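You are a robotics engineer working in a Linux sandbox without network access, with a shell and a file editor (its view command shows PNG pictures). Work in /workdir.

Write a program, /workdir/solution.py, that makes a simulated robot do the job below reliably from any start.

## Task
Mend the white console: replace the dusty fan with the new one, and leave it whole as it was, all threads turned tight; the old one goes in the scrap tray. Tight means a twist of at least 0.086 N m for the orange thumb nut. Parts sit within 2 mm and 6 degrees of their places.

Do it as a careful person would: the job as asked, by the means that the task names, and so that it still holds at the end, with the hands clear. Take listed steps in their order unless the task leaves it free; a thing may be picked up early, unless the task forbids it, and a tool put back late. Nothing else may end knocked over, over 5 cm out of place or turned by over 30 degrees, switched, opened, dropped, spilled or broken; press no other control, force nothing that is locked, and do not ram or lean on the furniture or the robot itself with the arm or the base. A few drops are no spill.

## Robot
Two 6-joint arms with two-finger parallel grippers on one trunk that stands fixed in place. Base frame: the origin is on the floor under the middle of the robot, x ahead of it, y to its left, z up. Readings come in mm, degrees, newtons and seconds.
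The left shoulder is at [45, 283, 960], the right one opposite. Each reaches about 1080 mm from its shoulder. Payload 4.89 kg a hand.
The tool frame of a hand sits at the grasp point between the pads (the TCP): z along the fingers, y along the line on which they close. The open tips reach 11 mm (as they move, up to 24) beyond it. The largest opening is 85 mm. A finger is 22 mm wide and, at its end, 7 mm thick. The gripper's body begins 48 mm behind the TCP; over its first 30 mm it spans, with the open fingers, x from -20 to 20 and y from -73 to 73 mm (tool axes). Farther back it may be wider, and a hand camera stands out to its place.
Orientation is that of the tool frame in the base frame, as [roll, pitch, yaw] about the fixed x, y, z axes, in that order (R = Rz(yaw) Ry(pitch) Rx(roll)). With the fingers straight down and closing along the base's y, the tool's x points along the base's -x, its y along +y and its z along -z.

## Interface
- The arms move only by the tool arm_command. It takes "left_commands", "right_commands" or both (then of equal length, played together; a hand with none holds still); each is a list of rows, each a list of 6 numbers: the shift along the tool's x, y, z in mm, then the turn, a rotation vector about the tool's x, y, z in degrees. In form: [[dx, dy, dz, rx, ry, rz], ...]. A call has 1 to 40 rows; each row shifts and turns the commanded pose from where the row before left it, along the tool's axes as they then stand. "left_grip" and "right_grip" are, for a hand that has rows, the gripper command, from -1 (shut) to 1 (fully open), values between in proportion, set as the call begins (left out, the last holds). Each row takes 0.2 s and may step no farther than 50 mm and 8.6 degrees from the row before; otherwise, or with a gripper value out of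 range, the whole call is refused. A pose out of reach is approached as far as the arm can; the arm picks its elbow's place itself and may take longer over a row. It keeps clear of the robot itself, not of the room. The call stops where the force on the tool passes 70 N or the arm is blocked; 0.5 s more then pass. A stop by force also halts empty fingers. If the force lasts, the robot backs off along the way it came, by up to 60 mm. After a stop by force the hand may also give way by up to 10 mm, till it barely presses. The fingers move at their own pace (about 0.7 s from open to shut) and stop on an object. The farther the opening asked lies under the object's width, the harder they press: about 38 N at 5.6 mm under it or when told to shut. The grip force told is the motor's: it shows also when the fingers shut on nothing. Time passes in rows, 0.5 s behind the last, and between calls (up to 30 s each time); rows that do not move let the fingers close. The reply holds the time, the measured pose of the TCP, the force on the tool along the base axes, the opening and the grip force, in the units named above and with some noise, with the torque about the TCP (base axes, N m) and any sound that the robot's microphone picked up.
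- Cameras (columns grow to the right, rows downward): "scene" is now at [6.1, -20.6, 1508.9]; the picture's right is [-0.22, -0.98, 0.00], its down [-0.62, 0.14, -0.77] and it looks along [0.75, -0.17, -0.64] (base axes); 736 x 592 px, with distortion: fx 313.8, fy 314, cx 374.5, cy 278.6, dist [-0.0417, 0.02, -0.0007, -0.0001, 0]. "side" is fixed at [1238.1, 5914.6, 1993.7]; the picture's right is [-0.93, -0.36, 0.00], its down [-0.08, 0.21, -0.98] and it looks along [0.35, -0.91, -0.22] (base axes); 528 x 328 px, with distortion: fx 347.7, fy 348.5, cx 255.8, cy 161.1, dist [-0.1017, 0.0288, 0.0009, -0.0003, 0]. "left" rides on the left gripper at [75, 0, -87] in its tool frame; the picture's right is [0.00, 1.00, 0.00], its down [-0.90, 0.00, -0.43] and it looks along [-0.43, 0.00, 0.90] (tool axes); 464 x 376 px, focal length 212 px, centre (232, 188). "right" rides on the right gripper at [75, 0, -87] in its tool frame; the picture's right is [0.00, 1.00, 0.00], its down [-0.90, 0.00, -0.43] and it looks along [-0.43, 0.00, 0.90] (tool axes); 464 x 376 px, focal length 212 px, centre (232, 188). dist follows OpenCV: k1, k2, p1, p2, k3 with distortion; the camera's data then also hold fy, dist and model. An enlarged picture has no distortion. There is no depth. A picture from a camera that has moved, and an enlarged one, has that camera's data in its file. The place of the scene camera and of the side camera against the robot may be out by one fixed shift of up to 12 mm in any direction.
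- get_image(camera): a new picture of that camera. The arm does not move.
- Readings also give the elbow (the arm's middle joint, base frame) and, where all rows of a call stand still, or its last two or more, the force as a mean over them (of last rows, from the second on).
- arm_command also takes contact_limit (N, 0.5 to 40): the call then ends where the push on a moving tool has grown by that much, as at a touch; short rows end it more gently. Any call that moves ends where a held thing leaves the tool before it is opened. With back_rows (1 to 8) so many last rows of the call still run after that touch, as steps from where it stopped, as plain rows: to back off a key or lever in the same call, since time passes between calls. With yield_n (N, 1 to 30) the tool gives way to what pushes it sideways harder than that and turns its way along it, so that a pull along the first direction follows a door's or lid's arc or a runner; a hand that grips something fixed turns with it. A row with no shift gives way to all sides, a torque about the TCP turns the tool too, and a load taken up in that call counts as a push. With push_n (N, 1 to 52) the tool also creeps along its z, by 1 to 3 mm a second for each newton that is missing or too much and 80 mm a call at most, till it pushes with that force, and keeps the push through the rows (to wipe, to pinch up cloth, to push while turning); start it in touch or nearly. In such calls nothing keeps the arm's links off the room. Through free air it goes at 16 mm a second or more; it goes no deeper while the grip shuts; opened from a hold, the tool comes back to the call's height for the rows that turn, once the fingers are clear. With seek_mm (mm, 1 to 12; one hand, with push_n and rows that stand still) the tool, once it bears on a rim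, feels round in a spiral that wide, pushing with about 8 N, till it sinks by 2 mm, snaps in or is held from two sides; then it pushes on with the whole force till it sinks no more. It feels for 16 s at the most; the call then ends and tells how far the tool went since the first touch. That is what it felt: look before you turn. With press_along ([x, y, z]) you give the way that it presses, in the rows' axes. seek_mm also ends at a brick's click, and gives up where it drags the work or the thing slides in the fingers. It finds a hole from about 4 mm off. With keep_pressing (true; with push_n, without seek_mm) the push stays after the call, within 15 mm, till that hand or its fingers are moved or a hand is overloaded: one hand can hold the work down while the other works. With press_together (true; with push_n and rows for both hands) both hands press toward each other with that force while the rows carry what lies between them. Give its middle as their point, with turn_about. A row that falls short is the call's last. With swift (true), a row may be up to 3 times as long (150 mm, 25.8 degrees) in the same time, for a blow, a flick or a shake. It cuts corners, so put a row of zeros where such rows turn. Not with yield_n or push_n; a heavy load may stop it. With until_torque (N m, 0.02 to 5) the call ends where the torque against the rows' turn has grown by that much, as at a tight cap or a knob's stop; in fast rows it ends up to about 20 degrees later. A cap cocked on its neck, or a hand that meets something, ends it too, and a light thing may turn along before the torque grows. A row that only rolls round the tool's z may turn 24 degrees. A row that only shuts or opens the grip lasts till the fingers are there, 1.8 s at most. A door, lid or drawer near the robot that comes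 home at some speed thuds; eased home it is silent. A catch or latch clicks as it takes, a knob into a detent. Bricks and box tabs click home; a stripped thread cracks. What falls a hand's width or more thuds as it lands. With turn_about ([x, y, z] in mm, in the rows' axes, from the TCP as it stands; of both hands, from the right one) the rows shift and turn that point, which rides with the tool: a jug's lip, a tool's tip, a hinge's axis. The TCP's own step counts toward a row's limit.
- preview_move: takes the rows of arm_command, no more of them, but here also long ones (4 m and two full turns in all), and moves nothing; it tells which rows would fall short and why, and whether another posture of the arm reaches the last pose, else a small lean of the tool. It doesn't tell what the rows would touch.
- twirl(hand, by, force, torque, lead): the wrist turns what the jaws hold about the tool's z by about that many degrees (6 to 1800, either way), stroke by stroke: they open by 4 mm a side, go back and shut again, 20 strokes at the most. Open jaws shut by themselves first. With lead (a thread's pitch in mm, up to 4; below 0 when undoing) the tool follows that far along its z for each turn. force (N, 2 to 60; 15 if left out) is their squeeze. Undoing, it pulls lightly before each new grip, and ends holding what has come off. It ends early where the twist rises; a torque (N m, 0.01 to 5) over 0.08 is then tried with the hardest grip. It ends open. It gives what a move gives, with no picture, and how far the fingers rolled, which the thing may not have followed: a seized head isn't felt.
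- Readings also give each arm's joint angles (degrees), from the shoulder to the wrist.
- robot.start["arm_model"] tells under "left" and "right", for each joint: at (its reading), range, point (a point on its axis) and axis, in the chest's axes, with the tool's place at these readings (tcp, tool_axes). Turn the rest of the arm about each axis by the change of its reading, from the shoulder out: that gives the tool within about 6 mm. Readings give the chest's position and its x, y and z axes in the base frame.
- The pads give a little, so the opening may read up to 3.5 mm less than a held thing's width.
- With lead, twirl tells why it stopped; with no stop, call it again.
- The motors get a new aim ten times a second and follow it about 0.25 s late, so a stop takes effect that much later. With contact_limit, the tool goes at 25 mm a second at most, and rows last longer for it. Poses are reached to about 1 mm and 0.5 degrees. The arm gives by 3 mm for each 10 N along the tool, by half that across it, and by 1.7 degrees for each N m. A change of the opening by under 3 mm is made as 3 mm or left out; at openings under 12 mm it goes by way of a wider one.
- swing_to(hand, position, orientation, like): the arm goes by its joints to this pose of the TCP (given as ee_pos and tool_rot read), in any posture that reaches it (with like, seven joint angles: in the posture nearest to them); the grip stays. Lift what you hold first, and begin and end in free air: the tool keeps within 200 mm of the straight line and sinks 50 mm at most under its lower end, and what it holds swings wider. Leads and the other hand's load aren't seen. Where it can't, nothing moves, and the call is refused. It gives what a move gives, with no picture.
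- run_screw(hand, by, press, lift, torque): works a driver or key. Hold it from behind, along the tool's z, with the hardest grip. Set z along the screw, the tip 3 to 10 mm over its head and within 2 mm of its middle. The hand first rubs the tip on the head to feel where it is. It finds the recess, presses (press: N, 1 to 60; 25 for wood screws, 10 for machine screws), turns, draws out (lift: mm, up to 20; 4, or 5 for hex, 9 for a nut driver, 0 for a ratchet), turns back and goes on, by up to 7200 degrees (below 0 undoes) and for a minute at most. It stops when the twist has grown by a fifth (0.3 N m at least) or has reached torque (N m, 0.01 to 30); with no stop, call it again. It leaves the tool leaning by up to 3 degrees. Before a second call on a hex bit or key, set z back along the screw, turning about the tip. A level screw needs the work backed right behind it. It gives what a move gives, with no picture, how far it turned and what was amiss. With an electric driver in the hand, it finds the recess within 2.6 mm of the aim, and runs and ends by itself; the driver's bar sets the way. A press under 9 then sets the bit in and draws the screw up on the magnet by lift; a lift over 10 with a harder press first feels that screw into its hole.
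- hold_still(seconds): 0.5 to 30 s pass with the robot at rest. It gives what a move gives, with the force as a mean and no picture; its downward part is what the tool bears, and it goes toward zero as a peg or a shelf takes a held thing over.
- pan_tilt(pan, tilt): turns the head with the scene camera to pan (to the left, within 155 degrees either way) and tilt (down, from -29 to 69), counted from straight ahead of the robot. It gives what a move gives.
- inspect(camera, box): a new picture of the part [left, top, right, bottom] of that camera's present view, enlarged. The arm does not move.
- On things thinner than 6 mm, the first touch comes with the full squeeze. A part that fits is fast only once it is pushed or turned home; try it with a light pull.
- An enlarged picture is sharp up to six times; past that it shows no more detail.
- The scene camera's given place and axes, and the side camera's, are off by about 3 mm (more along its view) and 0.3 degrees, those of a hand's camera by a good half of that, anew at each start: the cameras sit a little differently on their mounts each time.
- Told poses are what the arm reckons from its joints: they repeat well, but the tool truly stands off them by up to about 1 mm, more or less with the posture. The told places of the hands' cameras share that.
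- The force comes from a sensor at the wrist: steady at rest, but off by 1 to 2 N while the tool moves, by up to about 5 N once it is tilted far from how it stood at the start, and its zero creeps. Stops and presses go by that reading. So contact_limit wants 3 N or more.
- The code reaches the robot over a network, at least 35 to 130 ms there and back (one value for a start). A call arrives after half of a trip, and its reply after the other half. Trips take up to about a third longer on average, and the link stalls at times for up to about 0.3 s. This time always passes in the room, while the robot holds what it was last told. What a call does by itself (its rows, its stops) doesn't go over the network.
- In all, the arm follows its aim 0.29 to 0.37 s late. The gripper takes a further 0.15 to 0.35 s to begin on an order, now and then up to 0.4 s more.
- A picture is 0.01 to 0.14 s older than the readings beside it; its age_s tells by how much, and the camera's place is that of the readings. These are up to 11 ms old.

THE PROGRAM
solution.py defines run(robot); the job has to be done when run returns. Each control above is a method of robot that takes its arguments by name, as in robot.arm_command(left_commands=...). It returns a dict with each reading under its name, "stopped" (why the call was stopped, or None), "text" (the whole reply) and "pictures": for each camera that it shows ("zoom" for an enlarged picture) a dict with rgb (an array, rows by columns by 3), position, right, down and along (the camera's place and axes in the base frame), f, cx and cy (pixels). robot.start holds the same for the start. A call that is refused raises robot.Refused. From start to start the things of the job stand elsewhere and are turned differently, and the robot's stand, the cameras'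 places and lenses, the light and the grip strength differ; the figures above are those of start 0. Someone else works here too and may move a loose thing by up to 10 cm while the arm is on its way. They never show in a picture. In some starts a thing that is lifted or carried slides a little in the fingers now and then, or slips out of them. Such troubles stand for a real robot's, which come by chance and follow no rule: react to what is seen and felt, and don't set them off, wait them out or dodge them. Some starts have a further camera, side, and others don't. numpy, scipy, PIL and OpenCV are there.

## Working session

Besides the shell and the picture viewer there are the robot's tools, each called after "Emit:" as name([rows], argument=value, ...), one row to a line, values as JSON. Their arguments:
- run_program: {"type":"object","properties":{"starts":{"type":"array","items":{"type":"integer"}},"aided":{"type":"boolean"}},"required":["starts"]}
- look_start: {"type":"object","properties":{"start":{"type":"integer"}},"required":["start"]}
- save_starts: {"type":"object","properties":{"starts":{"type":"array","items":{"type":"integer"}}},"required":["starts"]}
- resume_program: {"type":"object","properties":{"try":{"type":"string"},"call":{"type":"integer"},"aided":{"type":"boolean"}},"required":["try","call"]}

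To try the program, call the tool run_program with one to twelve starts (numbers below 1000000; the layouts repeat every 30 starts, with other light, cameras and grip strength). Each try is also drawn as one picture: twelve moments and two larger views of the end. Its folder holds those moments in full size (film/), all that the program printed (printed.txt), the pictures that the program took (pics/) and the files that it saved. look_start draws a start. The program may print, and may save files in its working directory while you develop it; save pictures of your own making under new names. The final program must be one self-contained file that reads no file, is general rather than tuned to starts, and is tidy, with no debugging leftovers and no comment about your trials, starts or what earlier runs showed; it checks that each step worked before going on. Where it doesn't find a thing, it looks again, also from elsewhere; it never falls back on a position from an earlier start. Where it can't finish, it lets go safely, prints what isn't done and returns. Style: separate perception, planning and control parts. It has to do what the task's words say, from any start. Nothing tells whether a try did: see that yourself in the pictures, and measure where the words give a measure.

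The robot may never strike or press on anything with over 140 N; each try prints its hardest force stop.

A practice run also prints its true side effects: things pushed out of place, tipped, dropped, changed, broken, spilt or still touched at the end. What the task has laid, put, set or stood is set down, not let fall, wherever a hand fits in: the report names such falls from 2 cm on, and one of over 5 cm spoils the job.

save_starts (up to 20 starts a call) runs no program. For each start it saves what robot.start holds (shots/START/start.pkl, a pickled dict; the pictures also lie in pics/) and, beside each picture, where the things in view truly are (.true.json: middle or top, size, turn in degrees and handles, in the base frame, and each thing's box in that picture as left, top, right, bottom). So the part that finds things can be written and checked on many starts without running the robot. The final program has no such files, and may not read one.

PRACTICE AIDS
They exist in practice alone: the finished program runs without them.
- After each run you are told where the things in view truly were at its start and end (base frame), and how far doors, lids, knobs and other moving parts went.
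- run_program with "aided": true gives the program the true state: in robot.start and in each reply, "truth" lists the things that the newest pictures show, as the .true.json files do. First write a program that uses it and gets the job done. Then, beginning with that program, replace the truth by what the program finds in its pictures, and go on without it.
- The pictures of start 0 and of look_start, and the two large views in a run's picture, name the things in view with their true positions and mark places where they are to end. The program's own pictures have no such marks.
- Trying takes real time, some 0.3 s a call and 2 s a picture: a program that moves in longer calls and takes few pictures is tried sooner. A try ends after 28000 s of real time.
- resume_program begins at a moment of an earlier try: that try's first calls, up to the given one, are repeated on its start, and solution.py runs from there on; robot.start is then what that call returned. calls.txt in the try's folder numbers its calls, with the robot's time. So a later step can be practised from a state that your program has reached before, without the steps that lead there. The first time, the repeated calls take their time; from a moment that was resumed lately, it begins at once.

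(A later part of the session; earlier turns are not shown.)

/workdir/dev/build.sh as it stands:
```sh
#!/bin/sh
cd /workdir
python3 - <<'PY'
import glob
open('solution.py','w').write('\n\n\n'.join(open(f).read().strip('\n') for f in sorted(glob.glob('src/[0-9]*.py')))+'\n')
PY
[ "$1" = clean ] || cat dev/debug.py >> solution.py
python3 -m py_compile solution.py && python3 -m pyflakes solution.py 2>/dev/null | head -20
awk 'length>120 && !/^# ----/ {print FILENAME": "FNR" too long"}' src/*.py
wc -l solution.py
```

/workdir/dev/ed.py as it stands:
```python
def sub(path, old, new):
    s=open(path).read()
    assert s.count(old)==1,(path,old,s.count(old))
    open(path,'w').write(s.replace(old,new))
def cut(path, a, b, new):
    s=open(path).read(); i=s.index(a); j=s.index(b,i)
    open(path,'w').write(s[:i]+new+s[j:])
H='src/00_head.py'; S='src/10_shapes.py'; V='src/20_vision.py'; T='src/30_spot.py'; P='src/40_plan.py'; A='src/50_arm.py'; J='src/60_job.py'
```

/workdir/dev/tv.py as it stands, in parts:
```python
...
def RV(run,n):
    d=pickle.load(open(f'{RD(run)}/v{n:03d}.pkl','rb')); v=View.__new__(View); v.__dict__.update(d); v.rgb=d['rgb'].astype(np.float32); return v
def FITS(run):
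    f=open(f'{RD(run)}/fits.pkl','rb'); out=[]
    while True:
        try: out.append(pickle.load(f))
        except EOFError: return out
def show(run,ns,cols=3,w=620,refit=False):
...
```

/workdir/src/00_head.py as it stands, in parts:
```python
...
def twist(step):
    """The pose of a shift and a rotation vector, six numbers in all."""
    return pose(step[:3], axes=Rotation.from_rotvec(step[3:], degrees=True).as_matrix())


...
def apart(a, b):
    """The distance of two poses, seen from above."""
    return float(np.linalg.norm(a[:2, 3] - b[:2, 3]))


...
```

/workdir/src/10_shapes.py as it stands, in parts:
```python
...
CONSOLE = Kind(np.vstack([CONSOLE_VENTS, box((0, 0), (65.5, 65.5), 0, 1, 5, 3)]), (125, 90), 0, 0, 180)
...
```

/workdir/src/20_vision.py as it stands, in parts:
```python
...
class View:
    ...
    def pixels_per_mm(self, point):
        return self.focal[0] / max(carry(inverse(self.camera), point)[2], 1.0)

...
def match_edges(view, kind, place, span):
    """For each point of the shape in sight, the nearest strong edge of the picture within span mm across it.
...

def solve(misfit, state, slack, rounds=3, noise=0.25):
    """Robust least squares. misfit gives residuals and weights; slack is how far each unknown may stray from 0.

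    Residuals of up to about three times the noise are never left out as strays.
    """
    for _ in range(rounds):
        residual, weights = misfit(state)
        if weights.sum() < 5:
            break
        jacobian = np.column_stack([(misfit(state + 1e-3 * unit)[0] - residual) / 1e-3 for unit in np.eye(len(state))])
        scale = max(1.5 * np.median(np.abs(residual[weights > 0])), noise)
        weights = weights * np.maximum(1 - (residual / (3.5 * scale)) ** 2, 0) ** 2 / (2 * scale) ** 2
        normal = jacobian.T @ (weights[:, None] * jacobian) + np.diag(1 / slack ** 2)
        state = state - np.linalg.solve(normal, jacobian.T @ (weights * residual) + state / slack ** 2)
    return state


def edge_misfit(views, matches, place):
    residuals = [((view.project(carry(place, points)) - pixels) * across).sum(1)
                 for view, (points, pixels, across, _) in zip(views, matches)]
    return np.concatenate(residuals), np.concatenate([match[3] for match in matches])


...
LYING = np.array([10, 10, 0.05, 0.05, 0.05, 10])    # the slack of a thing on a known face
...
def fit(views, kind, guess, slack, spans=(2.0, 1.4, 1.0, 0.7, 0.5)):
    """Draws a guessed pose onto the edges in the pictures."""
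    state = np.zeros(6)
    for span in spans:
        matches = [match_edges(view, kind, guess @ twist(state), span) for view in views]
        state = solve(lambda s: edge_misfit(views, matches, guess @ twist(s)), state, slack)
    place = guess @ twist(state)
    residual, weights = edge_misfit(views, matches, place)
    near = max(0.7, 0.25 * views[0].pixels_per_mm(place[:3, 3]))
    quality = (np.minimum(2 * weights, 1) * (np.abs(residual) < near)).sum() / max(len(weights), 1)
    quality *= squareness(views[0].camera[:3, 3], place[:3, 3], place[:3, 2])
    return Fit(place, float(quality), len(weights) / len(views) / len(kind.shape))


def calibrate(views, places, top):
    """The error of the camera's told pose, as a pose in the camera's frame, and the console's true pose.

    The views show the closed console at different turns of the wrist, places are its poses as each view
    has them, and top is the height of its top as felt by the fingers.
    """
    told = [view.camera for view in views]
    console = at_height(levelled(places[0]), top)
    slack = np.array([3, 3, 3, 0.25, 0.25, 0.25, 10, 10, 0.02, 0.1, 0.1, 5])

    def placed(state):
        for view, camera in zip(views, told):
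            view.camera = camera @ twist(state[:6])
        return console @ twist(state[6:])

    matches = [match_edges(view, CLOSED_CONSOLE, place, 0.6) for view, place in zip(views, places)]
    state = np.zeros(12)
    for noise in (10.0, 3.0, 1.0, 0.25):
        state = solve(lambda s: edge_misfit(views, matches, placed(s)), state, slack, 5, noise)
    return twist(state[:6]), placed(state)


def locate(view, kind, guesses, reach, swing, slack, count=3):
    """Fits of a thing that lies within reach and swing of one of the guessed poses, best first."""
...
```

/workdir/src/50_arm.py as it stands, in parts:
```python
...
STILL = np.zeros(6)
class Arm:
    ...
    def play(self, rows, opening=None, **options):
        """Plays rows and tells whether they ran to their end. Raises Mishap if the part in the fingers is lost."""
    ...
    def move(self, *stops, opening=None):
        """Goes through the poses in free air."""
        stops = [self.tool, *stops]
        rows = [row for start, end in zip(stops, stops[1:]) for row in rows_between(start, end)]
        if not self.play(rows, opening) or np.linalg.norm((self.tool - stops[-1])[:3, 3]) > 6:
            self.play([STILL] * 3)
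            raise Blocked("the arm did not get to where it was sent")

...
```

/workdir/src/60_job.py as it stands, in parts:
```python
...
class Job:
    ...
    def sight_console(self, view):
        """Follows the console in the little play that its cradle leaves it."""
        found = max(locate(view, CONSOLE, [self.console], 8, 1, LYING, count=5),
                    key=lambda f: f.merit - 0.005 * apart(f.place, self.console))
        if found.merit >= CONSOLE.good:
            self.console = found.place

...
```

```bash
cd /workdir && cat > /tmp/e.py <<'E'
exec(open('dev/ed.py').read())
sub(V,'''    state = np.zeros(6)
    for span in spans:
        matches = [match_edges(view, kind, guess @ twist(state), span) for view in views]
        state = solve(lambda s: edge_misfit(views, matches, guess @ twist(s)), state, slack)
''','''    state, scale = np.zeros(6), views[0].pixels_per_mm(guess[:3, 3])
    for span in spans:
        matches = [match_edges(view, kind, guess @ twist(state), span) for view in views]
        noise = 0.25 + 0.3 * (span - spans[-1]) * scale
        state = solve(lambda s: edge_misfit(views, matches, guess @ twist(s)), state, slack, noise)
''')
sub(V,"    near = max(0.7, 0.25 * views[0].pixels_per_mm(place[:3, 3]))\n    quality = (np.minimum(2 * weights, 1) * (np.abs(residual) < near)).sum()","    quality = (np.minimum(2 * weights, 1) * (np.abs(residual) < max(0.7, 0.25 * scale))).sum()")
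sub(V,"def solve(misfit, state, slack, rounds=3, noise=0.25):","def solve(misfit, state, slack, noise, rounds=3):")
sub(V,"state, slack, 5, noise)","state, slack, noise, rounds=5)")
cut(J,'''        found = max(locate(view, CONSOLE''','''        if found.merit >= CONSOLE.good''','''        fits = [fit([view], CONSOLE, self.console, LYING), *locate(view, CONSOLE, [self.console], 8, 1, LYING, count=5)]
        found = max(fits, key=lambda f: f.merit - 0.01 * apart(f.place, self.console))
''')
sub(A,'''"""Goes through the poses in free air."""''','''"""Goes through the poses in free air, and comes to rest."""''')
sub(A,"if not self.play(rows, opening) or np","if not self.play([*rows, STILL], opening) or np")
E
python3 /tmp/e.py; dev/build.sh
cat > /tmp/a.py <<'E'
import os; os.environ['OMP_NUM_THREADS']='1'; os.environ['OPENBLAS_NUM_THREADS']='1'
exec(open('dev/tv.py').read())
from multiprocessing import Pool
def one(d):
    run=d[5:]; out=[]
    for n,name,gs,a,k,res,scr in FITS(run):
        if name!='CONSOLE': continue
        v=RV(run,n); v.screens=scr
        fs=[fit([v],CONSOLE,gs[0],LYING)]+locate(v,CONSOLE,gs,8,1,LYING,count=5)
        b=max(fs,key=lambda f:f.merit-0.01*apart(f.place,gs[0]))
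        others=[f.merit for f in fs if apart(f.place,b.place)>2]
        out.append((run,n,v.load,round(apart(b.place,res[0][0]),2),round(apart(b.place,gs[0]),2),round(b.merit,2),round(b.merit-max(others,default=0),2)))
    return out
with Pool(2) as p: R=sum(p.map(one,sorted(glob.glob('runs/03[26]_*'))),[])
print(len(R))
for r in R:
    if r[3]>0.3 or r[4]>1.5 or r[5]<0.85 or r[6]<0.05: print(r)
E
python3 /tmp/a.py
```

```text
1654 solution.py
410
('032_start1', 8, None, 0.0, 0.82, 0.71, -0.03)
('032_start1', 17, None, 0.0, 1.01, 0.76, 0.04)
('032_start1', 34, 'guard', 0.0, 0.38, 0.74, -0.01)
('032_start1', 57, 'dust filter', 1.71, 0.52, 0.93, 0.06)
('032_start1', 58, None, 0.0, 1.79, 0.99, 0.12)
('032_start1', 61, 'hatch', 0.0, 0.69, 0.95, 0.04)
('032_start12', 50, 'dust filter', 0.0, 0.28, 0.89, 0.04)
('032_start21', 15, None, 1.05, 0.01, 1.0, 0.11)
('032_start21', 50, None, 1.19, 0.1, 1.0, 0.11)
('032_start21', 58, 'hatch', 0.0, 0.14, 0.9, 0.04)
('032_start22', 53, 'first nut', 0.46, 0.14, 0.95, 0.08)
('032_start22', 62, 'hatch', 0.36, 0.32, 0.98, 0.04)
('032_start26', 44, 'second nut', 6.68, 5.87, 0.58, 0.08)
('032_start26', 45, None, 0.01, 0.58, 0.42, -0.02)
('032_start26', 49, None, 0.07, 0.57, 0.42, -0.0)
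('032_start26', 53, None, 2.44, 1.01, 0.4, -0.02)
('032_start26', 57, None, 0.0, 1.17, 0.44, 0.0)
('032_start26', 61, None, 0.05, 1.25, 0.44, -0.0)
('032_start7', 57, 'dust filter', 1.18, 0.19, 1.0, 0.07)
('032_start8', 66, 'hatch', 0.0, 0.12, 0.95, 0.03)
('036_start10', 31, None, 1.45, 0.44, 0.11, -0.02)
('036_start10', 33, None, 1.04, 3.92, 0.12, 0.0)
('036_start10', 42, 'new fan', 3.52, 0.78, 0.12, -0.03)
('036_start10', 48, 'new fan', 2.28, 0.72, 0.12, -0.02)
('036_start10', 53, 'new fan', 3.18, 0.1, 0.1, -0.07)
('036_start13', 7, None, 2.45, 4.72, 0.98, 0.11)
('036_start13', 9, None, 0.0, 2.79, 1.0, 0.11)
('036_start14', 51, 'dust filter', 0.78, 0.22, 1.0, 0.06)
('036_start16', 58, 'dust filter', 1.04, 0.18, 1.0, 0.06)
('036_start16', 69, 'hatch', 1.04, 0.07, 1.0, 0.05)
('036_start19', 7, None, 5.98, 3.52, 0.98, 0.1)
('036_start19', 9, None, 6.04, 5.94, 1.0, 0.11)
('036_start19', 11, None, 6.02, 6.17, 1.0, 0.11)
('036_start2', 8, None, 0.0, 0.4, 0.78, 0.01)
('036_start2', 54, 'hatch', 0.0, 0.34, 0.94, 0.04)
('036_start2', 55, None, 0.0, 0.34, 0.83, 0.03)
('036_start9', 55, 'hatch', 1.06, 0.06, 0.98, 0.04)
```

Emit:
run_program(starts=[10,13,19,0,26,23,24,25,27,28,29,21], aided=true)

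```text
start 10: the program ran to its end; ended at 779 s after 395 calls; force stops 0; side effects: none; picture: runs/037_start10/film.png
truly, at the start (base frame, mm): new fan middle [509.0, 61.0, 757.0], turned 16.0 degrees; fan hatch middle [746.0, -4.0, 821.0], turned -45.0 degrees; scrap top [661.0, 216.0, 754.0], turned -45.0 degrees; yellow small plug middle [569.0, 358.0, 749.0], turned 135.0 degrees; scrap tray middle [661.0, 216.0, 762.0], turned -45.0 degrees; blue flat plug middle [548.0, 391.0, 749.0], turned 135.0 degrees; white console middle [746.0, -4.0, 784.0], turned -45.0 degrees; purple small plug middle [513.0, 410.0, 749.0], turned 135.0 degrees; yellow lead middle [669.0, 458.0, 747.0]; red flat plug middle [493.0, 443.0, 749.0], turned 135.0 degrees; blue lead middle [649.0, 492.0, 747.0]; purple lead middle [613.0, 510.0, 747.0]; lead mat middle [617.0, 514.0, 742.0], turned -45.0 degrees; green small plug middle [459.0, 463.0, 749.0], turned 135.0 degrees; console work board middle [767.0, 18.0, 749.0], turned -45.0 degrees; red lead middle [594.0, 544.0, 747.0]
truly, at the end (base frame, mm): new fan middle [746.0, -4.0, 783.0], turned -45.0 degrees; fan hatch middle [745.0, -4.0, 821.0], turned -45.0 degrees; dusty fan middle [660.0, 216.0, 761.0], turned -45.0 degrees; scrap top [661.0, 216.0, 754.0], turned -45.0 degrees; white console middle [745.0, -4.0, 784.0], turned -45.0 degrees; console work board middle [767.0, 18.0, 749.0], turned -45.0 degrees; scrap tray middle [661.0, 216.0, 762.0], turned -45.0 degrees; console leaflet middle [977.0, 276.0, 873.0], turned -54.0 degrees; green lead middle [559.0, 563.0, 747.0]; green small plug middle [459.0, 463.0, 749.0], turned 135.0 degrees
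time 778.8 calls 395 views 61

start 13: the program ran to its end; ended at 775 s after 409 calls; force stops 0; side effects: none; picture: runs/037_start13/film.png
truly, at the start (base frame, mm): new fan middle [520.0, 134.0, 757.0], turned 48.0 degrees; fan hatch middle [746.0, -4.0, 821.0], turned -45.0 degrees; scrap top [661.0, 216.0, 754.0], turned -45.0 degrees; white console middle [746.0, -4.0, 784.0], turned -45.0 degrees; scrap tray middle [661.0, 216.0, 762.0], turned -45.0 degrees; yellow small plug middle [569.0, 358.0, 749.0], turned 135.0 degrees; blue flat plug middle [548.0, 391.0, 749.0], turned 135.0 degrees; console work board middle [767.0, 18.0, 749.0], turned -45.0 degrees; purple small plug middle [513.0, 410.0, 749.0], turned 135.0 degrees; red flat plug middle [493.0, 443.0, 749.0], turned 135.0 degrees; yellow lead middle [669.0, 458.0, 747.0]; green small plug middle [459.0, 463.0, 749.0], turned 135.0 degrees; blue lead middle [649.0, 492.0, 747.0]
truly, at the end (base frame, mm): new fan middle [746.0, -4.0, 783.0], turned 45.0 degrees; fan hatch middle [746.0, -4.0, 821.0], turned -45.0 degrees; dusty fan middle [661.0, 216.0, 761.0], turned -45.0 degrees; scrap top [661.0, 216.0, 754.0], turned -45.0 degrees; white console middle [746.0, -4.0, 784.0], turned -45.0 degrees; console work board middle [767.0, 18.0, 749.0], turned -45.0 degrees; scrap tray middle [661.0, 216.0, 762.0], turned -45.0 degrees; console leaflet middle [1046.0, 167.0, 873.0], turned -38.0 degrees; green lead middle [559.0, 563.0, 747.0]; green small plug middle [459.0, 463.0, 749.0], turned 135.0 degrees
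Setback: the fingers did not get hold of the guard.
time 775.4 calls 409 views 68

start 19: the program ran to its end; ended at 869 s after 442 calls; force stops 0; side effects: none; picture: runs/037_start19/film.png
truly, at the start (base frame, mm): new fan middle [516.0, 8.0, 757.0], turned -119.0 degrees; fan hatch middle [711.0, -110.0, 821.0], turned -45.0 degrees; scrap top [626.0, 110.0, 754.0], turned -45.0 degrees; scrap tray middle [626.0, 110.0, 762.0], turned -45.0 degrees; yellow small plug middle [534.0, 252.0, 749.0], turned 135.0 degrees; blue flat plug middle [512.0, 285.0, 749.0], turned 135.0 degrees; purple small plug middle [478.0, 304.0, 749.0], turned 135.0 degrees; yellow lead middle [633.0, 352.0, 747.0]; red flat plug middle [457.0, 337.0, 749.0], turned 135.0 degrees; blue lead middle [614.0, 386.0, 747.0]; white console middle [711.0, -110.0, 784.0], turned -45.0 degrees; purple lead middle [578.0, 404.0, 747.0]; lead mat middle [582.0, 408.0, 742.0], turned -45.0 degrees; green small plug middle [423.0, 357.0, 749.0], turned 135.0 degrees; red lead middle [559.0, 438.0, 747.0]; green lead middle [523.0, 457.0, 747.0]
truly, at the end (base frame, mm): new fan middle [711.0, -110.0, 783.0], turned -135.0 degrees; fan hatch middle [710.0, -110.0, 821.0], turned -45.0 degrees; dusty fan middle [625.0, 111.0, 761.0], turned -45.0 degrees; scrap top [626.0, 110.0, 754.0], turned -45.0 degrees; white console middle [710.0, -110.0, 784.0], turned -45.0 degrees; console work board middle [732.0, -88.0, 749.0], turned -45.0 degrees; scrap tray middle [626.0, 110.0, 762.0], turned -45.0 degrees; console leaflet middle [941.0, 165.0, 873.0], turned -29.0 degrees
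Setback: the fingers did not get hold of the hatch.
time 869.4 calls 442 views 68

start 0: the program ran to its end; ended at 794 s after 409 calls; force stops 0; side effects: none; picture: runs/037_start0/film.png
truly, at the start (base frame, mm): new fan middle [489.0, -18.0, 757.0], turned -169.0 degrees; fan hatch middle [711.0, -110.0, 821.0], turned -45.0 degrees; scrap top [626.0, 110.0, 754.0], turned -45.0 degrees; yellow small plug middle [534.0, 252.0, 749.0], turned 135.0 degrees; blue flat plug middle [512.0, 285.0, 749.0], turned 135.0 degrees; purple small plug middle [478.0, 304.0, 749.0], turned 135.0 degrees; scrap tray middle [626.0, 110.0, 762.0], turned -45.0 degrees; red flat plug middle [457.0, 337.0, 749.0], turned 135.0 degrees; yellow lead middle [633.0, 352.0, 747.0]; blue lead middle [614.0, 386.0, 747.0]; purple lead middle [578.0, 404.0, 747.0]; green small plug middle [423.0, 357.0, 749.0], turned 135.0 degrees; lead mat middle [582.0, 408.0, 742.0], turned -45.0 degrees; red lead middle [559.0, 438.0, 747.0]; white console middle [711.0, -110.0, 784.0], turned -45.0 degrees; green lead middle [523.0, 457.0, 747.0]
truly, at the end (base frame, mm): new fan middle [711.0, -110.0, 783.0], turned -135.0 degrees; fan hatch middle [711.0, -110.0, 821.0], turned -45.0 degrees; dusty fan middle [626.0, 110.0, 761.0], turned -45.0 degrees; scrap top [626.0, 109.0, 754.0], turned -45.0 degrees; white console middle [711.0, -110.0, 784.0], turned -45.0 degrees; console work board middle [732.0, -89.0, 749.0], turned -45.0 degrees; scrap tray middle [626.0, 109.0, 762.0], turned -45.0 degrees; console leaflet middle [942.0, 198.0, 873.0], turned -48.0 degrees
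Setback: the fingers did not get hold of the second nut.
time 793.7 calls 409 views 68

start 26: the program ran to its end; ended at 761 s after 382 calls; force stops 0; side effects: none; picture: runs/037_start26/film.png
truly, at the start (base frame, mm): new fan middle [475.0, -59.0, 755.0], turned 145.0 degrees; fan hatch middle [746.0, -145.0, 821.0], turned -45.0 degrees; scrap top [575.0, 47.0, 754.0], turned -151.0 degrees; yellow small plug middle [569.0, 217.0, 749.0], turned 135.0 degrees; blue flat plug middle [548.0, 249.0, 749.0], turned 135.0 degrees; scrap tray middle [575.0, 47.0, 762.0], turned -151.0 degrees; purple small plug middle [513.0, 269.0, 749.0], turned 135.0 degrees; red flat plug middle [493.0, 302.0, 749.0], turned 135.0 degrees; green small plug middle [459.0, 322.0, 749.0], turned 135.0 degrees; yellow lead middle [669.0, 317.0, 747.0]; blue lead middle [649.0, 351.0, 747.0]; purple lead middle [613.0, 368.0, 747.0]; lead mat middle [617.0, 373.0, 742.0], turned -45.0 degrees; red lead middle [594.0, 403.0, 747.0]; green lead middle [559.0, 422.0, 747.0]
truly, at the end (base frame, mm): new fan middle [746.0, -144.0, 783.0], turned -135.0 degrees; fan hatch middle [746.0, -145.0, 821.0], turned -45.0 degrees; dusty fan middle [573.0, 47.0, 761.0], turned -61.0 degrees; scrap top [575.0, 47.0, 754.0], turned -151.0 degrees; white console middle [746.0, -145.0, 784.0], turned -45.0 degrees; console work board middle [767.0, -124.0, 749.0], turned -45.0 degrees; scrap tray middle [575.0, 47.0, 762.0], turned -151.0 degrees; console leaflet middle [987.0, 136.0, 873.0], turned -40.0 degrees
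time 761.0 calls 382 views 61

start 23: the program ran to its end; ended at 768 s after 384 calls; force stops 0; side effects: none; picture: runs/037_start23/film.png
truly, at the start (base frame, mm): new fan middle [574.0, -6.0, 757.0], turned 112.0 degrees; fan hatch middle [781.0, -110.0, 821.0], turned -45.0 degrees; scrap top [697.0, 110.0, 754.0], turned -45.0 degrees; yellow small plug middle [604.0, 252.0, 749.0], turned 135.0 degrees; blue flat plug middle [583.0, 285.0, 749.0], turned 135.0 degrees; purple small plug middle [549.0, 304.0, 749.0], turned 135.0 degrees; white console middle [781.0, -110.0, 784.0], turned -45.0 degrees; scrap tray middle [697.0, 110.0, 762.0], turned -45.0 degrees; red flat plug middle [528.0, 337.0, 749.0], turned 135.0 degrees; green small plug middle [494.0, 357.0, 749.0], turned 135.0 degrees; yellow lead middle [704.0, 352.0, 747.0]; purple lead middle [648.0, 404.0, 747.0]; blue lead middle [684.0, 386.0, 747.0]; lead mat middle [653.0, 408.0, 742.0], turned -45.0 degrees; console work board middle [803.0, -88.0, 749.0], turned -45.0 degrees
truly, at the end (base frame, mm): new fan middle [781.0, -110.0, 783.0], turned 135.0 degrees; fan hatch middle [781.0, -110.0, 821.0], turned -45.0 degrees; dusty fan middle [696.0, 110.0, 761.0], turned -45.0 degrees; scrap top [697.0, 110.0, 754.0], turned -45.0 degrees; white console middle [781.0, -110.0, 784.0], turned -45.0 degrees; console work board middle [803.0, -88.0, 749.0], turned -45.0 degrees; scrap tray middle [697.0, 110.0, 762.0], turned -45.0 degrees; console leaflet middle [1083.0, 86.0, 873.0], turned -60.0 degrees
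time 768.0 calls 384 views 61

start 24: the program ran to its end; ended at 872 s after 449 calls; force stops 0; side effects: none; picture: runs/037_start24/film.png
truly, at the start (base frame, mm): new fan middle [489.0, 105.0, 757.0], turned 17.0 degrees; fan hatch middle [746.0, -4.0, 821.0], turned -45.0 degrees; scrap top [661.0, 216.0, 754.0], turned -45.0 degrees; scrap tray middle [661.0, 216.0, 762.0], turned -45.0 degrees; yellow small plug middle [569.0, 358.0, 749.0], turned 135.0 degrees; blue flat plug middle [548.0, 391.0, 749.0], turned 135.0 degrees; purple small plug middle [513.0, 410.0, 749.0], turned 135.0 degrees; white console middle [746.0, -4.0, 784.0], turned -45.0 degrees; red flat plug middle [493.0, 443.0, 749.0], turned 135.0 degrees; green small plug middle [459.0, 463.0, 749.0], turned 135.0 degrees
truly, at the end (base frame, mm): new fan middle [746.0, -3.0, 783.0], turned 45.0 degrees; fan hatch middle [746.0, -4.0, 821.0], turned -45.0 degrees; dusty fan middle [660.0, 217.0, 761.0], turned -45.0 degrees; scrap top [661.0, 216.0, 754.0], turned -45.0 degrees; white console middle [746.0, -4.0, 784.0], turned -45.0 degrees; console work board middle [767.0, 18.0, 749.0], turned -45.0 degrees; scrap tray middle [661.0, 216.0, 762.0], turned -45.0 degrees; green lead middle [559.0, 563.0, 747.0]; green small plug middle [459.0, 463.0, 749.0], turned 135.0 degrees; console leaflet middle [939.0, 357.0, 873.0], turned -40.0 degrees
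Setback: the first nut slipped out of the fingers.
Setback: the hatch slipped out of the fingers.
time 872.0 calls 449 views 67

start 25: the program ran to its end; ended at 762 s after 379 calls; force stops 0; side effects: none; picture: runs/037_start25/film.png
truly, at the start (base frame, mm): new fan middle [473.0, 152.0, 757.0], turned -66.0 degrees; fan hatch middle [711.0, 32.0, 821.0], turned -45.0 degrees; scrap top [626.0, 251.0, 754.0], turned -45.0 degrees; yellow small plug middle [534.0, 394.0, 749.0], turned 135.0 degrees; blue flat plug middle [512.0, 426.0, 749.0], turned 135.0 degrees; scrap tray middle [626.0, 251.0, 762.0], turned -45.0 degrees; purple small plug middle [478.0, 445.0, 749.0], turned 135.0 degrees; yellow lead middle [633.0, 494.0, 747.0]; red flat plug middle [457.0, 478.0, 749.0], turned 135.0 degrees; blue lead middle [614.0, 527.0, 747.0]; purple lead middle [578.0, 545.0, 747.0]; white console middle [711.0, 32.0, 784.0], turned -45.0 degrees; lead mat middle [582.0, 549.0, 742.0], turned -45.0 degrees; green small plug middle [423.0, 498.0, 749.0], turned 135.0 degrees; red lead middle [559.0, 580.0, 747.0]; green lead middle [523.0, 598.0, 747.0]
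truly, at the end (base frame, mm): new fan middle [711.0, 32.0, 783.0], turned -45.0 degrees; fan hatch middle [710.0, 31.0, 821.0], turned -45.0 degrees; dusty fan middle [624.0, 252.0, 761.0], turned 45.0 degrees; scrap top [626.0, 251.0, 754.0], turned -45.0 degrees; white console middle [710.0, 31.0, 784.0], turned -45.0 degrees; console work board middle [732.0, 53.0, 749.0], turned -45.0 degrees; scrap tray middle [626.0, 251.0, 762.0], turned -45.0 degrees; console leaflet middle [1005.0, 215.0, 873.0], turned -36.0 degrees; green lead middle [523.0, 598.0, 747.0]; green small plug middle [423.0, 498.0, 749.0], turned 135.0 degrees; red flat plug middle [457.0, 478.0, 749.0], turned 135.0 degrees; red lead middle [559.0, 580.0, 747.0]
time 761.6 calls 379 views 61

start 27: the program ran to its end; ended at 46 s after 25 calls; force stops 0; side effects: none; picture: runs/037_start27/film.png
truly, at the start (base frame, mm): new fan middle [511.0, 23.0, 757.0], turned 8.0 degrees; fan hatch middle [711.0, -39.0, 821.0], turned -45.0 degrees; scrap top [626.0, 180.0, 754.0], turned -45.0 degrees; scrap tray middle [626.0, 180.0, 762.0], turned -45.0 degrees; yellow small plug middle [534.0, 323.0, 749.0], turned 135.0 degrees; console leaflet middle [889.0, 246.0, 873.0], turned -47.0 degrees; blue flat plug middle [512.0, 355.0, 749.0], turned 135.0 degrees; yellow lead middle [633.0, 423.0, 747.0]; white console middle [711.0, -39.0, 784.0], turned -45.0 degrees; purple small plug middle [478.0, 375.0, 749.0], turned 135.0 degrees; blue lead middle [614.0, 457.0, 747.0]; console work board middle [732.0, -18.0, 749.0], turned -45.0 degrees; red flat plug middle [457.0, 408.0, 749.0], turned 135.0 degrees; purple lead middle [578.0, 474.0, 747.0]; lead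 mat middle [582.0, 479.0, 742.0], turned -45.0 degrees; green small plug middle [423.0, 428.0, 749.0], turned 135.0 degrees
truly, at the end (base frame, mm): new fan middle [511.0, 23.0, 757.0], turned 8.0 degrees; fan hatch middle [711.0, -39.0, 821.0], turned -45.0 degrees; scrap top [626.0, 180.0, 754.0], turned -45.0 degrees; white console middle [711.0, -39.0, 784.0], turned -45.0 degrees; console work board middle [732.0, -18.0, 749.0], turned -45.0 degrees; scrap tray middle [626.0, 180.0, 762.0], turned -45.0 degrees; green lead middle [523.0, 528.0, 747.0]
Stopped: the new fan, the scrap tray or room for the parts is not to be seen. Not done: look over the bench; take out the hatch; take out the dust filter; take out the first nut; take out the second nut; take out the guard; put the dusty fan in the scrap tray; fit the new fan; fit the guard; fit the second nut; fit the first nut; fit the dust filter; fit the hatch; check the work.
time 45.7 calls 25 views 8

start 28: the program ran to its end; ended at 744 s after 388 calls; force stops 0; side effects: none; picture: runs/037_start28/film.png
truly, at the start (base frame, mm): new fan middle [552.0, -50.0, 757.0], turned 66.0 degrees; fan hatch middle [746.0, -145.0, 821.0], turned -45.0 degrees; scrap top [661.0, 74.0, 754.0], turned -45.0 degrees; yellow small plug middle [569.0, 217.0, 749.0], turned 135.0 degrees; blue flat plug middle [548.0, 249.0, 749.0], turned 135.0 degrees; purple small plug middle [513.0, 269.0, 749.0], turned 135.0 degrees; red flat plug middle [493.0, 302.0, 749.0], turned 135.0 degrees; green small plug middle [459.0, 322.0, 749.0], turned 135.0 degrees; scrap tray middle [661.0, 74.0, 762.0], turned -45.0 degrees; yellow lead middle [669.0, 317.0, 747.0]; purple lead middle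 [613.0, 368.0, 747.0]; blue lead middle [649.0, 351.0, 747.0]; lead mat middle [617.0, 373.0, 742.0], turned -45.0 degrees; red lead middle [594.0, 403.0, 747.0]; green lead middle [559.0, 422.0, 747.0]; white console middle [746.0, -145.0, 784.0], turned -45.0 degrees
truly, at the end (base frame, mm): new fan middle [747.0, -145.0, 783.0], turned 45.0 degrees; fan hatch middle [746.0, -145.0, 821.0], turned -45.0 degrees; dusty fan middle [661.0, 75.0, 761.0], turned -45.0 degrees; scrap top [661.0, 74.0, 754.0], turned -45.0 degrees; white console middle [746.0, -145.0, 784.0], turned -45.0 degrees; console work board middle [767.0, -124.0, 749.0], turned -45.0 degrees; scrap tray middle [661.0, 74.0, 762.0], turned -45.0 degrees; console leaflet middle [956.0, 88.0, 873.0], turned -44.0 degrees
time 743.7 calls 388 views 61

start 29: the program ran to its end; ended at 833 s after 414 calls; force stops 0; side effects: none; picture: runs/037_start29/film.png
truly, at the start (base frame, mm): new fan middle [585.0, -8.0, 757.0], turned 140.0 degrees; fan hatch middle [781.0, -110.0, 821.0], turned -45.0 degrees; scrap top [697.0, 110.0, 754.0], turned -45.0 degrees; yellow small plug middle [604.0, 252.0, 749.0], turned 135.0 degrees; blue flat plug middle [583.0, 285.0, 749.0], turned 135.0 degrees; purple small plug middle [549.0, 304.0, 749.0], turned 135.0 degrees; red flat plug middle [528.0, 337.0, 749.0], turned 135.0 degrees; scrap tray middle [697.0, 110.0, 762.0], turned -45.0 degrees; green small plug middle [494.0, 357.0, 749.0], turned 135.0 degrees; yellow lead middle [704.0, 352.0, 747.0]; purple lead middle [648.0, 404.0, 747.0]; blue lead middle [684.0, 386.0, 747.0]; lead mat middle [653.0, 408.0, 742.0], turned -45.0 degrees; white console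 middle [781.0, -110.0, 784.0], turned -45.0 degrees; red lead middle [629.0, 438.0, 747.0]; green lead middle [594.0, 457.0, 747.0]
truly, at the end (base frame, mm): new fan middle [782.0, -109.0, 783.0], turned 135.0 degrees; fan hatch middle [782.0, -109.0, 821.0], turned -45.0 degrees; dusty fan middle [696.0, 111.0, 761.0], turned -45.0 degrees; scrap top [697.0, 110.0, 754.0], turned -45.0 degrees; white console middle [782.0, -109.0, 784.0], turned -45.0 degrees; console work board middle [803.0, -88.0, 749.0], turned -45.0 degrees; scrap tray middle [697.0, 110.0, 762.0], turned -45.0 degrees; console leaflet middle [1079.0, 75.0, 873.0], turned -53.0 degrees
Setback: the new fan slipped out of the fingers.
time 832.8 calls 414 views 66

start 21: the program ran to its end; ended at 822 s after 391 calls; force stops 0; side effects: none; picture: runs/037_start21/film.png
truly, at the start (base frame, mm): new fan middle [319.0, -246.0, 757.0], turned -38.0 degrees; fan hatch middle [425.0, -480.0, 821.0], turned -90.0 degrees; scrap top [520.0, -265.0, 754.0], turned -90.0 degrees; blue flat plug middle [564.0, -61.0, 749.0], turned 90.0 degrees; purple small plug middle [553.0, -23.0, 749.0], turned 90.0 degrees; yellow small plug middle [556.0, -99.0, 749.0], turned 90.0 degrees; red flat plug middle [562.0, 15.0, 749.0], turned 90.0 degrees; green small plug middle [552.0, 53.0, 749.0], turned 90.0 degrees; purple lead middle [694.0, -23.0, 747.0]; yellow lead middle [697.0, -99.0, 747.0]; blue lead middle [707.0, -61.0, 747.0]; lead mat middle [700.0, -23.0, 742.0], turned -90.0 degrees; red lead middle [705.0, 15.0, 747.0]; green lead middle [693.0, 53.0, 747.0]; white console middle [425.0, -480.0, 784.0], turned -90.0 degrees; scrap tray middle [520.0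, -265.0, 762.0], turned -90.0 degrees
truly, at the end (base frame, mm): fan hatch middle [424.0, -481.0, 821.0], turned -90.0 degrees; dusty fan middle [520.0, -264.0, 761.0], turned -90.0 degrees; scrap top [520.0, -265.0, 754.0], turned -90.0 degrees; white console middle [424.0, -481.0, 784.0], turned -90.0 degrees; console work board middle [455.0, -480.0, 749.0], turned -90.0 degrees; scrap tray middle [520.0, -265.0, 762.0], turned -90.0 degrees; console leaflet middle [793.0, -420.0, 873.0], turned -105.0 degrees
time 821.6 calls 391 views 61
```

```bash
cd /workdir && dev/fl 037_start27 1 60 200; python3 - <<'E'
exec(open('dev/tv.py').read())
show('037_start27',[4,5,6,7,8],3,640)
E
```

```text
STEP 0 call 0
find_console  t0 #0
  #1 t2  n0 {} [ 525.7 -195.2 1104.8] y0.00 t0.00 j11 F [0.0, 0.1, -0.4] Tz 0.0 w 85.1 0.1 
      TRUE new fan [511.  23. 750.] y8.00 t0.00 tilt 0 {}
      TRUE fan hatch [711. -39. 812.] y-45.00 t0.00 tilt 0 {}
      TRUE scrap tray [626. 180. 750.] y-45.00 t0.00 tilt 0 {}
      TRUE white console [711. -39. 750.] y-45.00 t0.00 tilt 0 {}
  #2 t5  n0 {} [ 525.7 -195.2 1104.8] y0.00 t0.00 j11 F [-0.2, 0.1, 0.5] Tz -0.01 w 85.1 0.1 
  #3 t8  n8 {'t_grip': 1.0} [-80.47   0.14 160.5 ] y-0.10 t0.20 j71 F [0.3, 0.1, -0.1] Tz 0.0 w 85.1 0.0 
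measure_console  t8 #4
  #5 t13  n5 {'t_grip': 1.0} [ 0.7  -0.14 75.3 ] y-0.10 t0.36 j65 F [-0.3, 0.0, 0.5] Tz 0.0 w 85.1 0.0 
  #6 t14  n4 {'t_grip': -0.67} [-95.75   0.14  50.2 ] y0.30 t0.20 j72 F [0.0, 0.0, 0.1] Tz 0.0 w 14.1 0.1 
  #7 t17  n21 {'_limit': 4.0} [-95.61   0.71  24.4 ] y0.30 t0.20 j72 F [-0.4, 0.2, 0.6] Tz 0.0 w 14.1 0.0 stopped in row 13 touch
  #8 t18  n2 {} [-95.11  -0.35  49.89] y0.30 t0.28 j72 F [0.4, -0.1, -0.3] Tz -0.01 w 14.1 0.0 
  #9 t21  n8 {} [-95.25  -0.07  50.1 ] y-179.90 t0.22 j-108 F [-0.2, -0.1, 0.2] Tz -0.01 w 14.1 0.0 
  #10 t22  n4 {'t_grip': 1.0} [-0.08 -0.49 61.89] y179.80 t0.32 j-115 F [0.1, -0.1, -0.2] Tz 0.0 w 84.7 0.1 
    fit v2 CLOSED_CONSOLE [-3.15 -0.64 -1.62] y0.10 t0.11 vs guess [-3.15 -0.64  2.38  0.11  0.    0.1 ] q [1.0, 1.0, 1.0, 0.88] seen 0.95 0.4s
  #12 t25  n8 {} [-0.43 -0.57 61.7 ] y-0.30 t0.22 j66 F [-0.1, -0.1, 0.0] Tz -0.01 w 84.7 0.0 
  #13 t26  n3 {'t_grip': 1.0} [ 0.49  0.35 61.7 ] y0.30 t0.22 j65 F [0.1, -0.2, 0.1] Tz -0.02 w 84.7 0.1 
    fit v3 CLOSED_CONSOLE [ 1.66 -0.23 -2.05] y0.11 t0.19 vs guess [ 1.66 -0.23  1.95 -0.1  -0.16  0.11] q [0.99, 0.99, 0.99, 0.88] seen 0.95 0.4s
   console [710.48 -39.11 818.  ] y-44.90 t0.03 cam [-0.45 -1.18 -2.68  0.07  0.09  0.05] bal [1.16 1.1  1.06]
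STEP 1 call 14
survey  t26 #14
  #15 t29  n6 {'t_grip': 1.0} [-129.69    0.18  160.73] y0.20 t0.20 j74 F [0.4, -0.2, 0.0] Tz -0.01 w 84.7 0.1 
    fit v4 FAN [-185.42 -100.09  -74.36] y-37.98 t4.10 vs guess [-17.16 -99.41   3.74  -3.9    1.54 -37.95] q [0.69, 0.67, 0.66, 0.6] seen 0.85 1.4s
    fit v4 TRAY [-214.13   93.38  -65.09] y0.04 t0.67 vs guess [-45.86  94.07  13.02  -0.66   0.17   0.04] q [1.0, 1.0, 1.0, 0.76] seen 1.00 0.5s
  #17 t33  n8 {'t_grip': 1.0} [-390.56  -48.99  160.89] y-0.30 t0.20 j96 F [0.3, -0.2, 0.2] Tz -0.01 w 84.7 0.0 
  #19 t38  n16 {'t_grip': 1.0} [260.21   0.06 160.23] y-0.20 t0.21 j49 F [0.6, -0.1, -0.2] Tz 0.0 w 84.7 0.0 
  #21 t42  n14 {'t_grip': 1.0} [-260.77   88.24  159.05] y0.10 t0.16 j85 F [0.3, -0.1, -0.1] Tz 0.0 w 84.7 0.0 
  #23 t44  n9 {'t_grip': 1.0} [   0.7  -119.06  160.9 ] y0.10 t0.16 j60 F [0.2, 0.3, 0.2] Tz 0.0 w 84.7 0.1 
!! survey Unfinished the new fan, the scrap tray or room for the parts is not to be seen
let_go  t44 #24
  #25 t46  n2 {} [   0.4  -119.05  199.6 ] y0.10 t0.16 j60 F [0.4, -0.3, -0.2] Tz -0.02 w 84.7 0.0 
```

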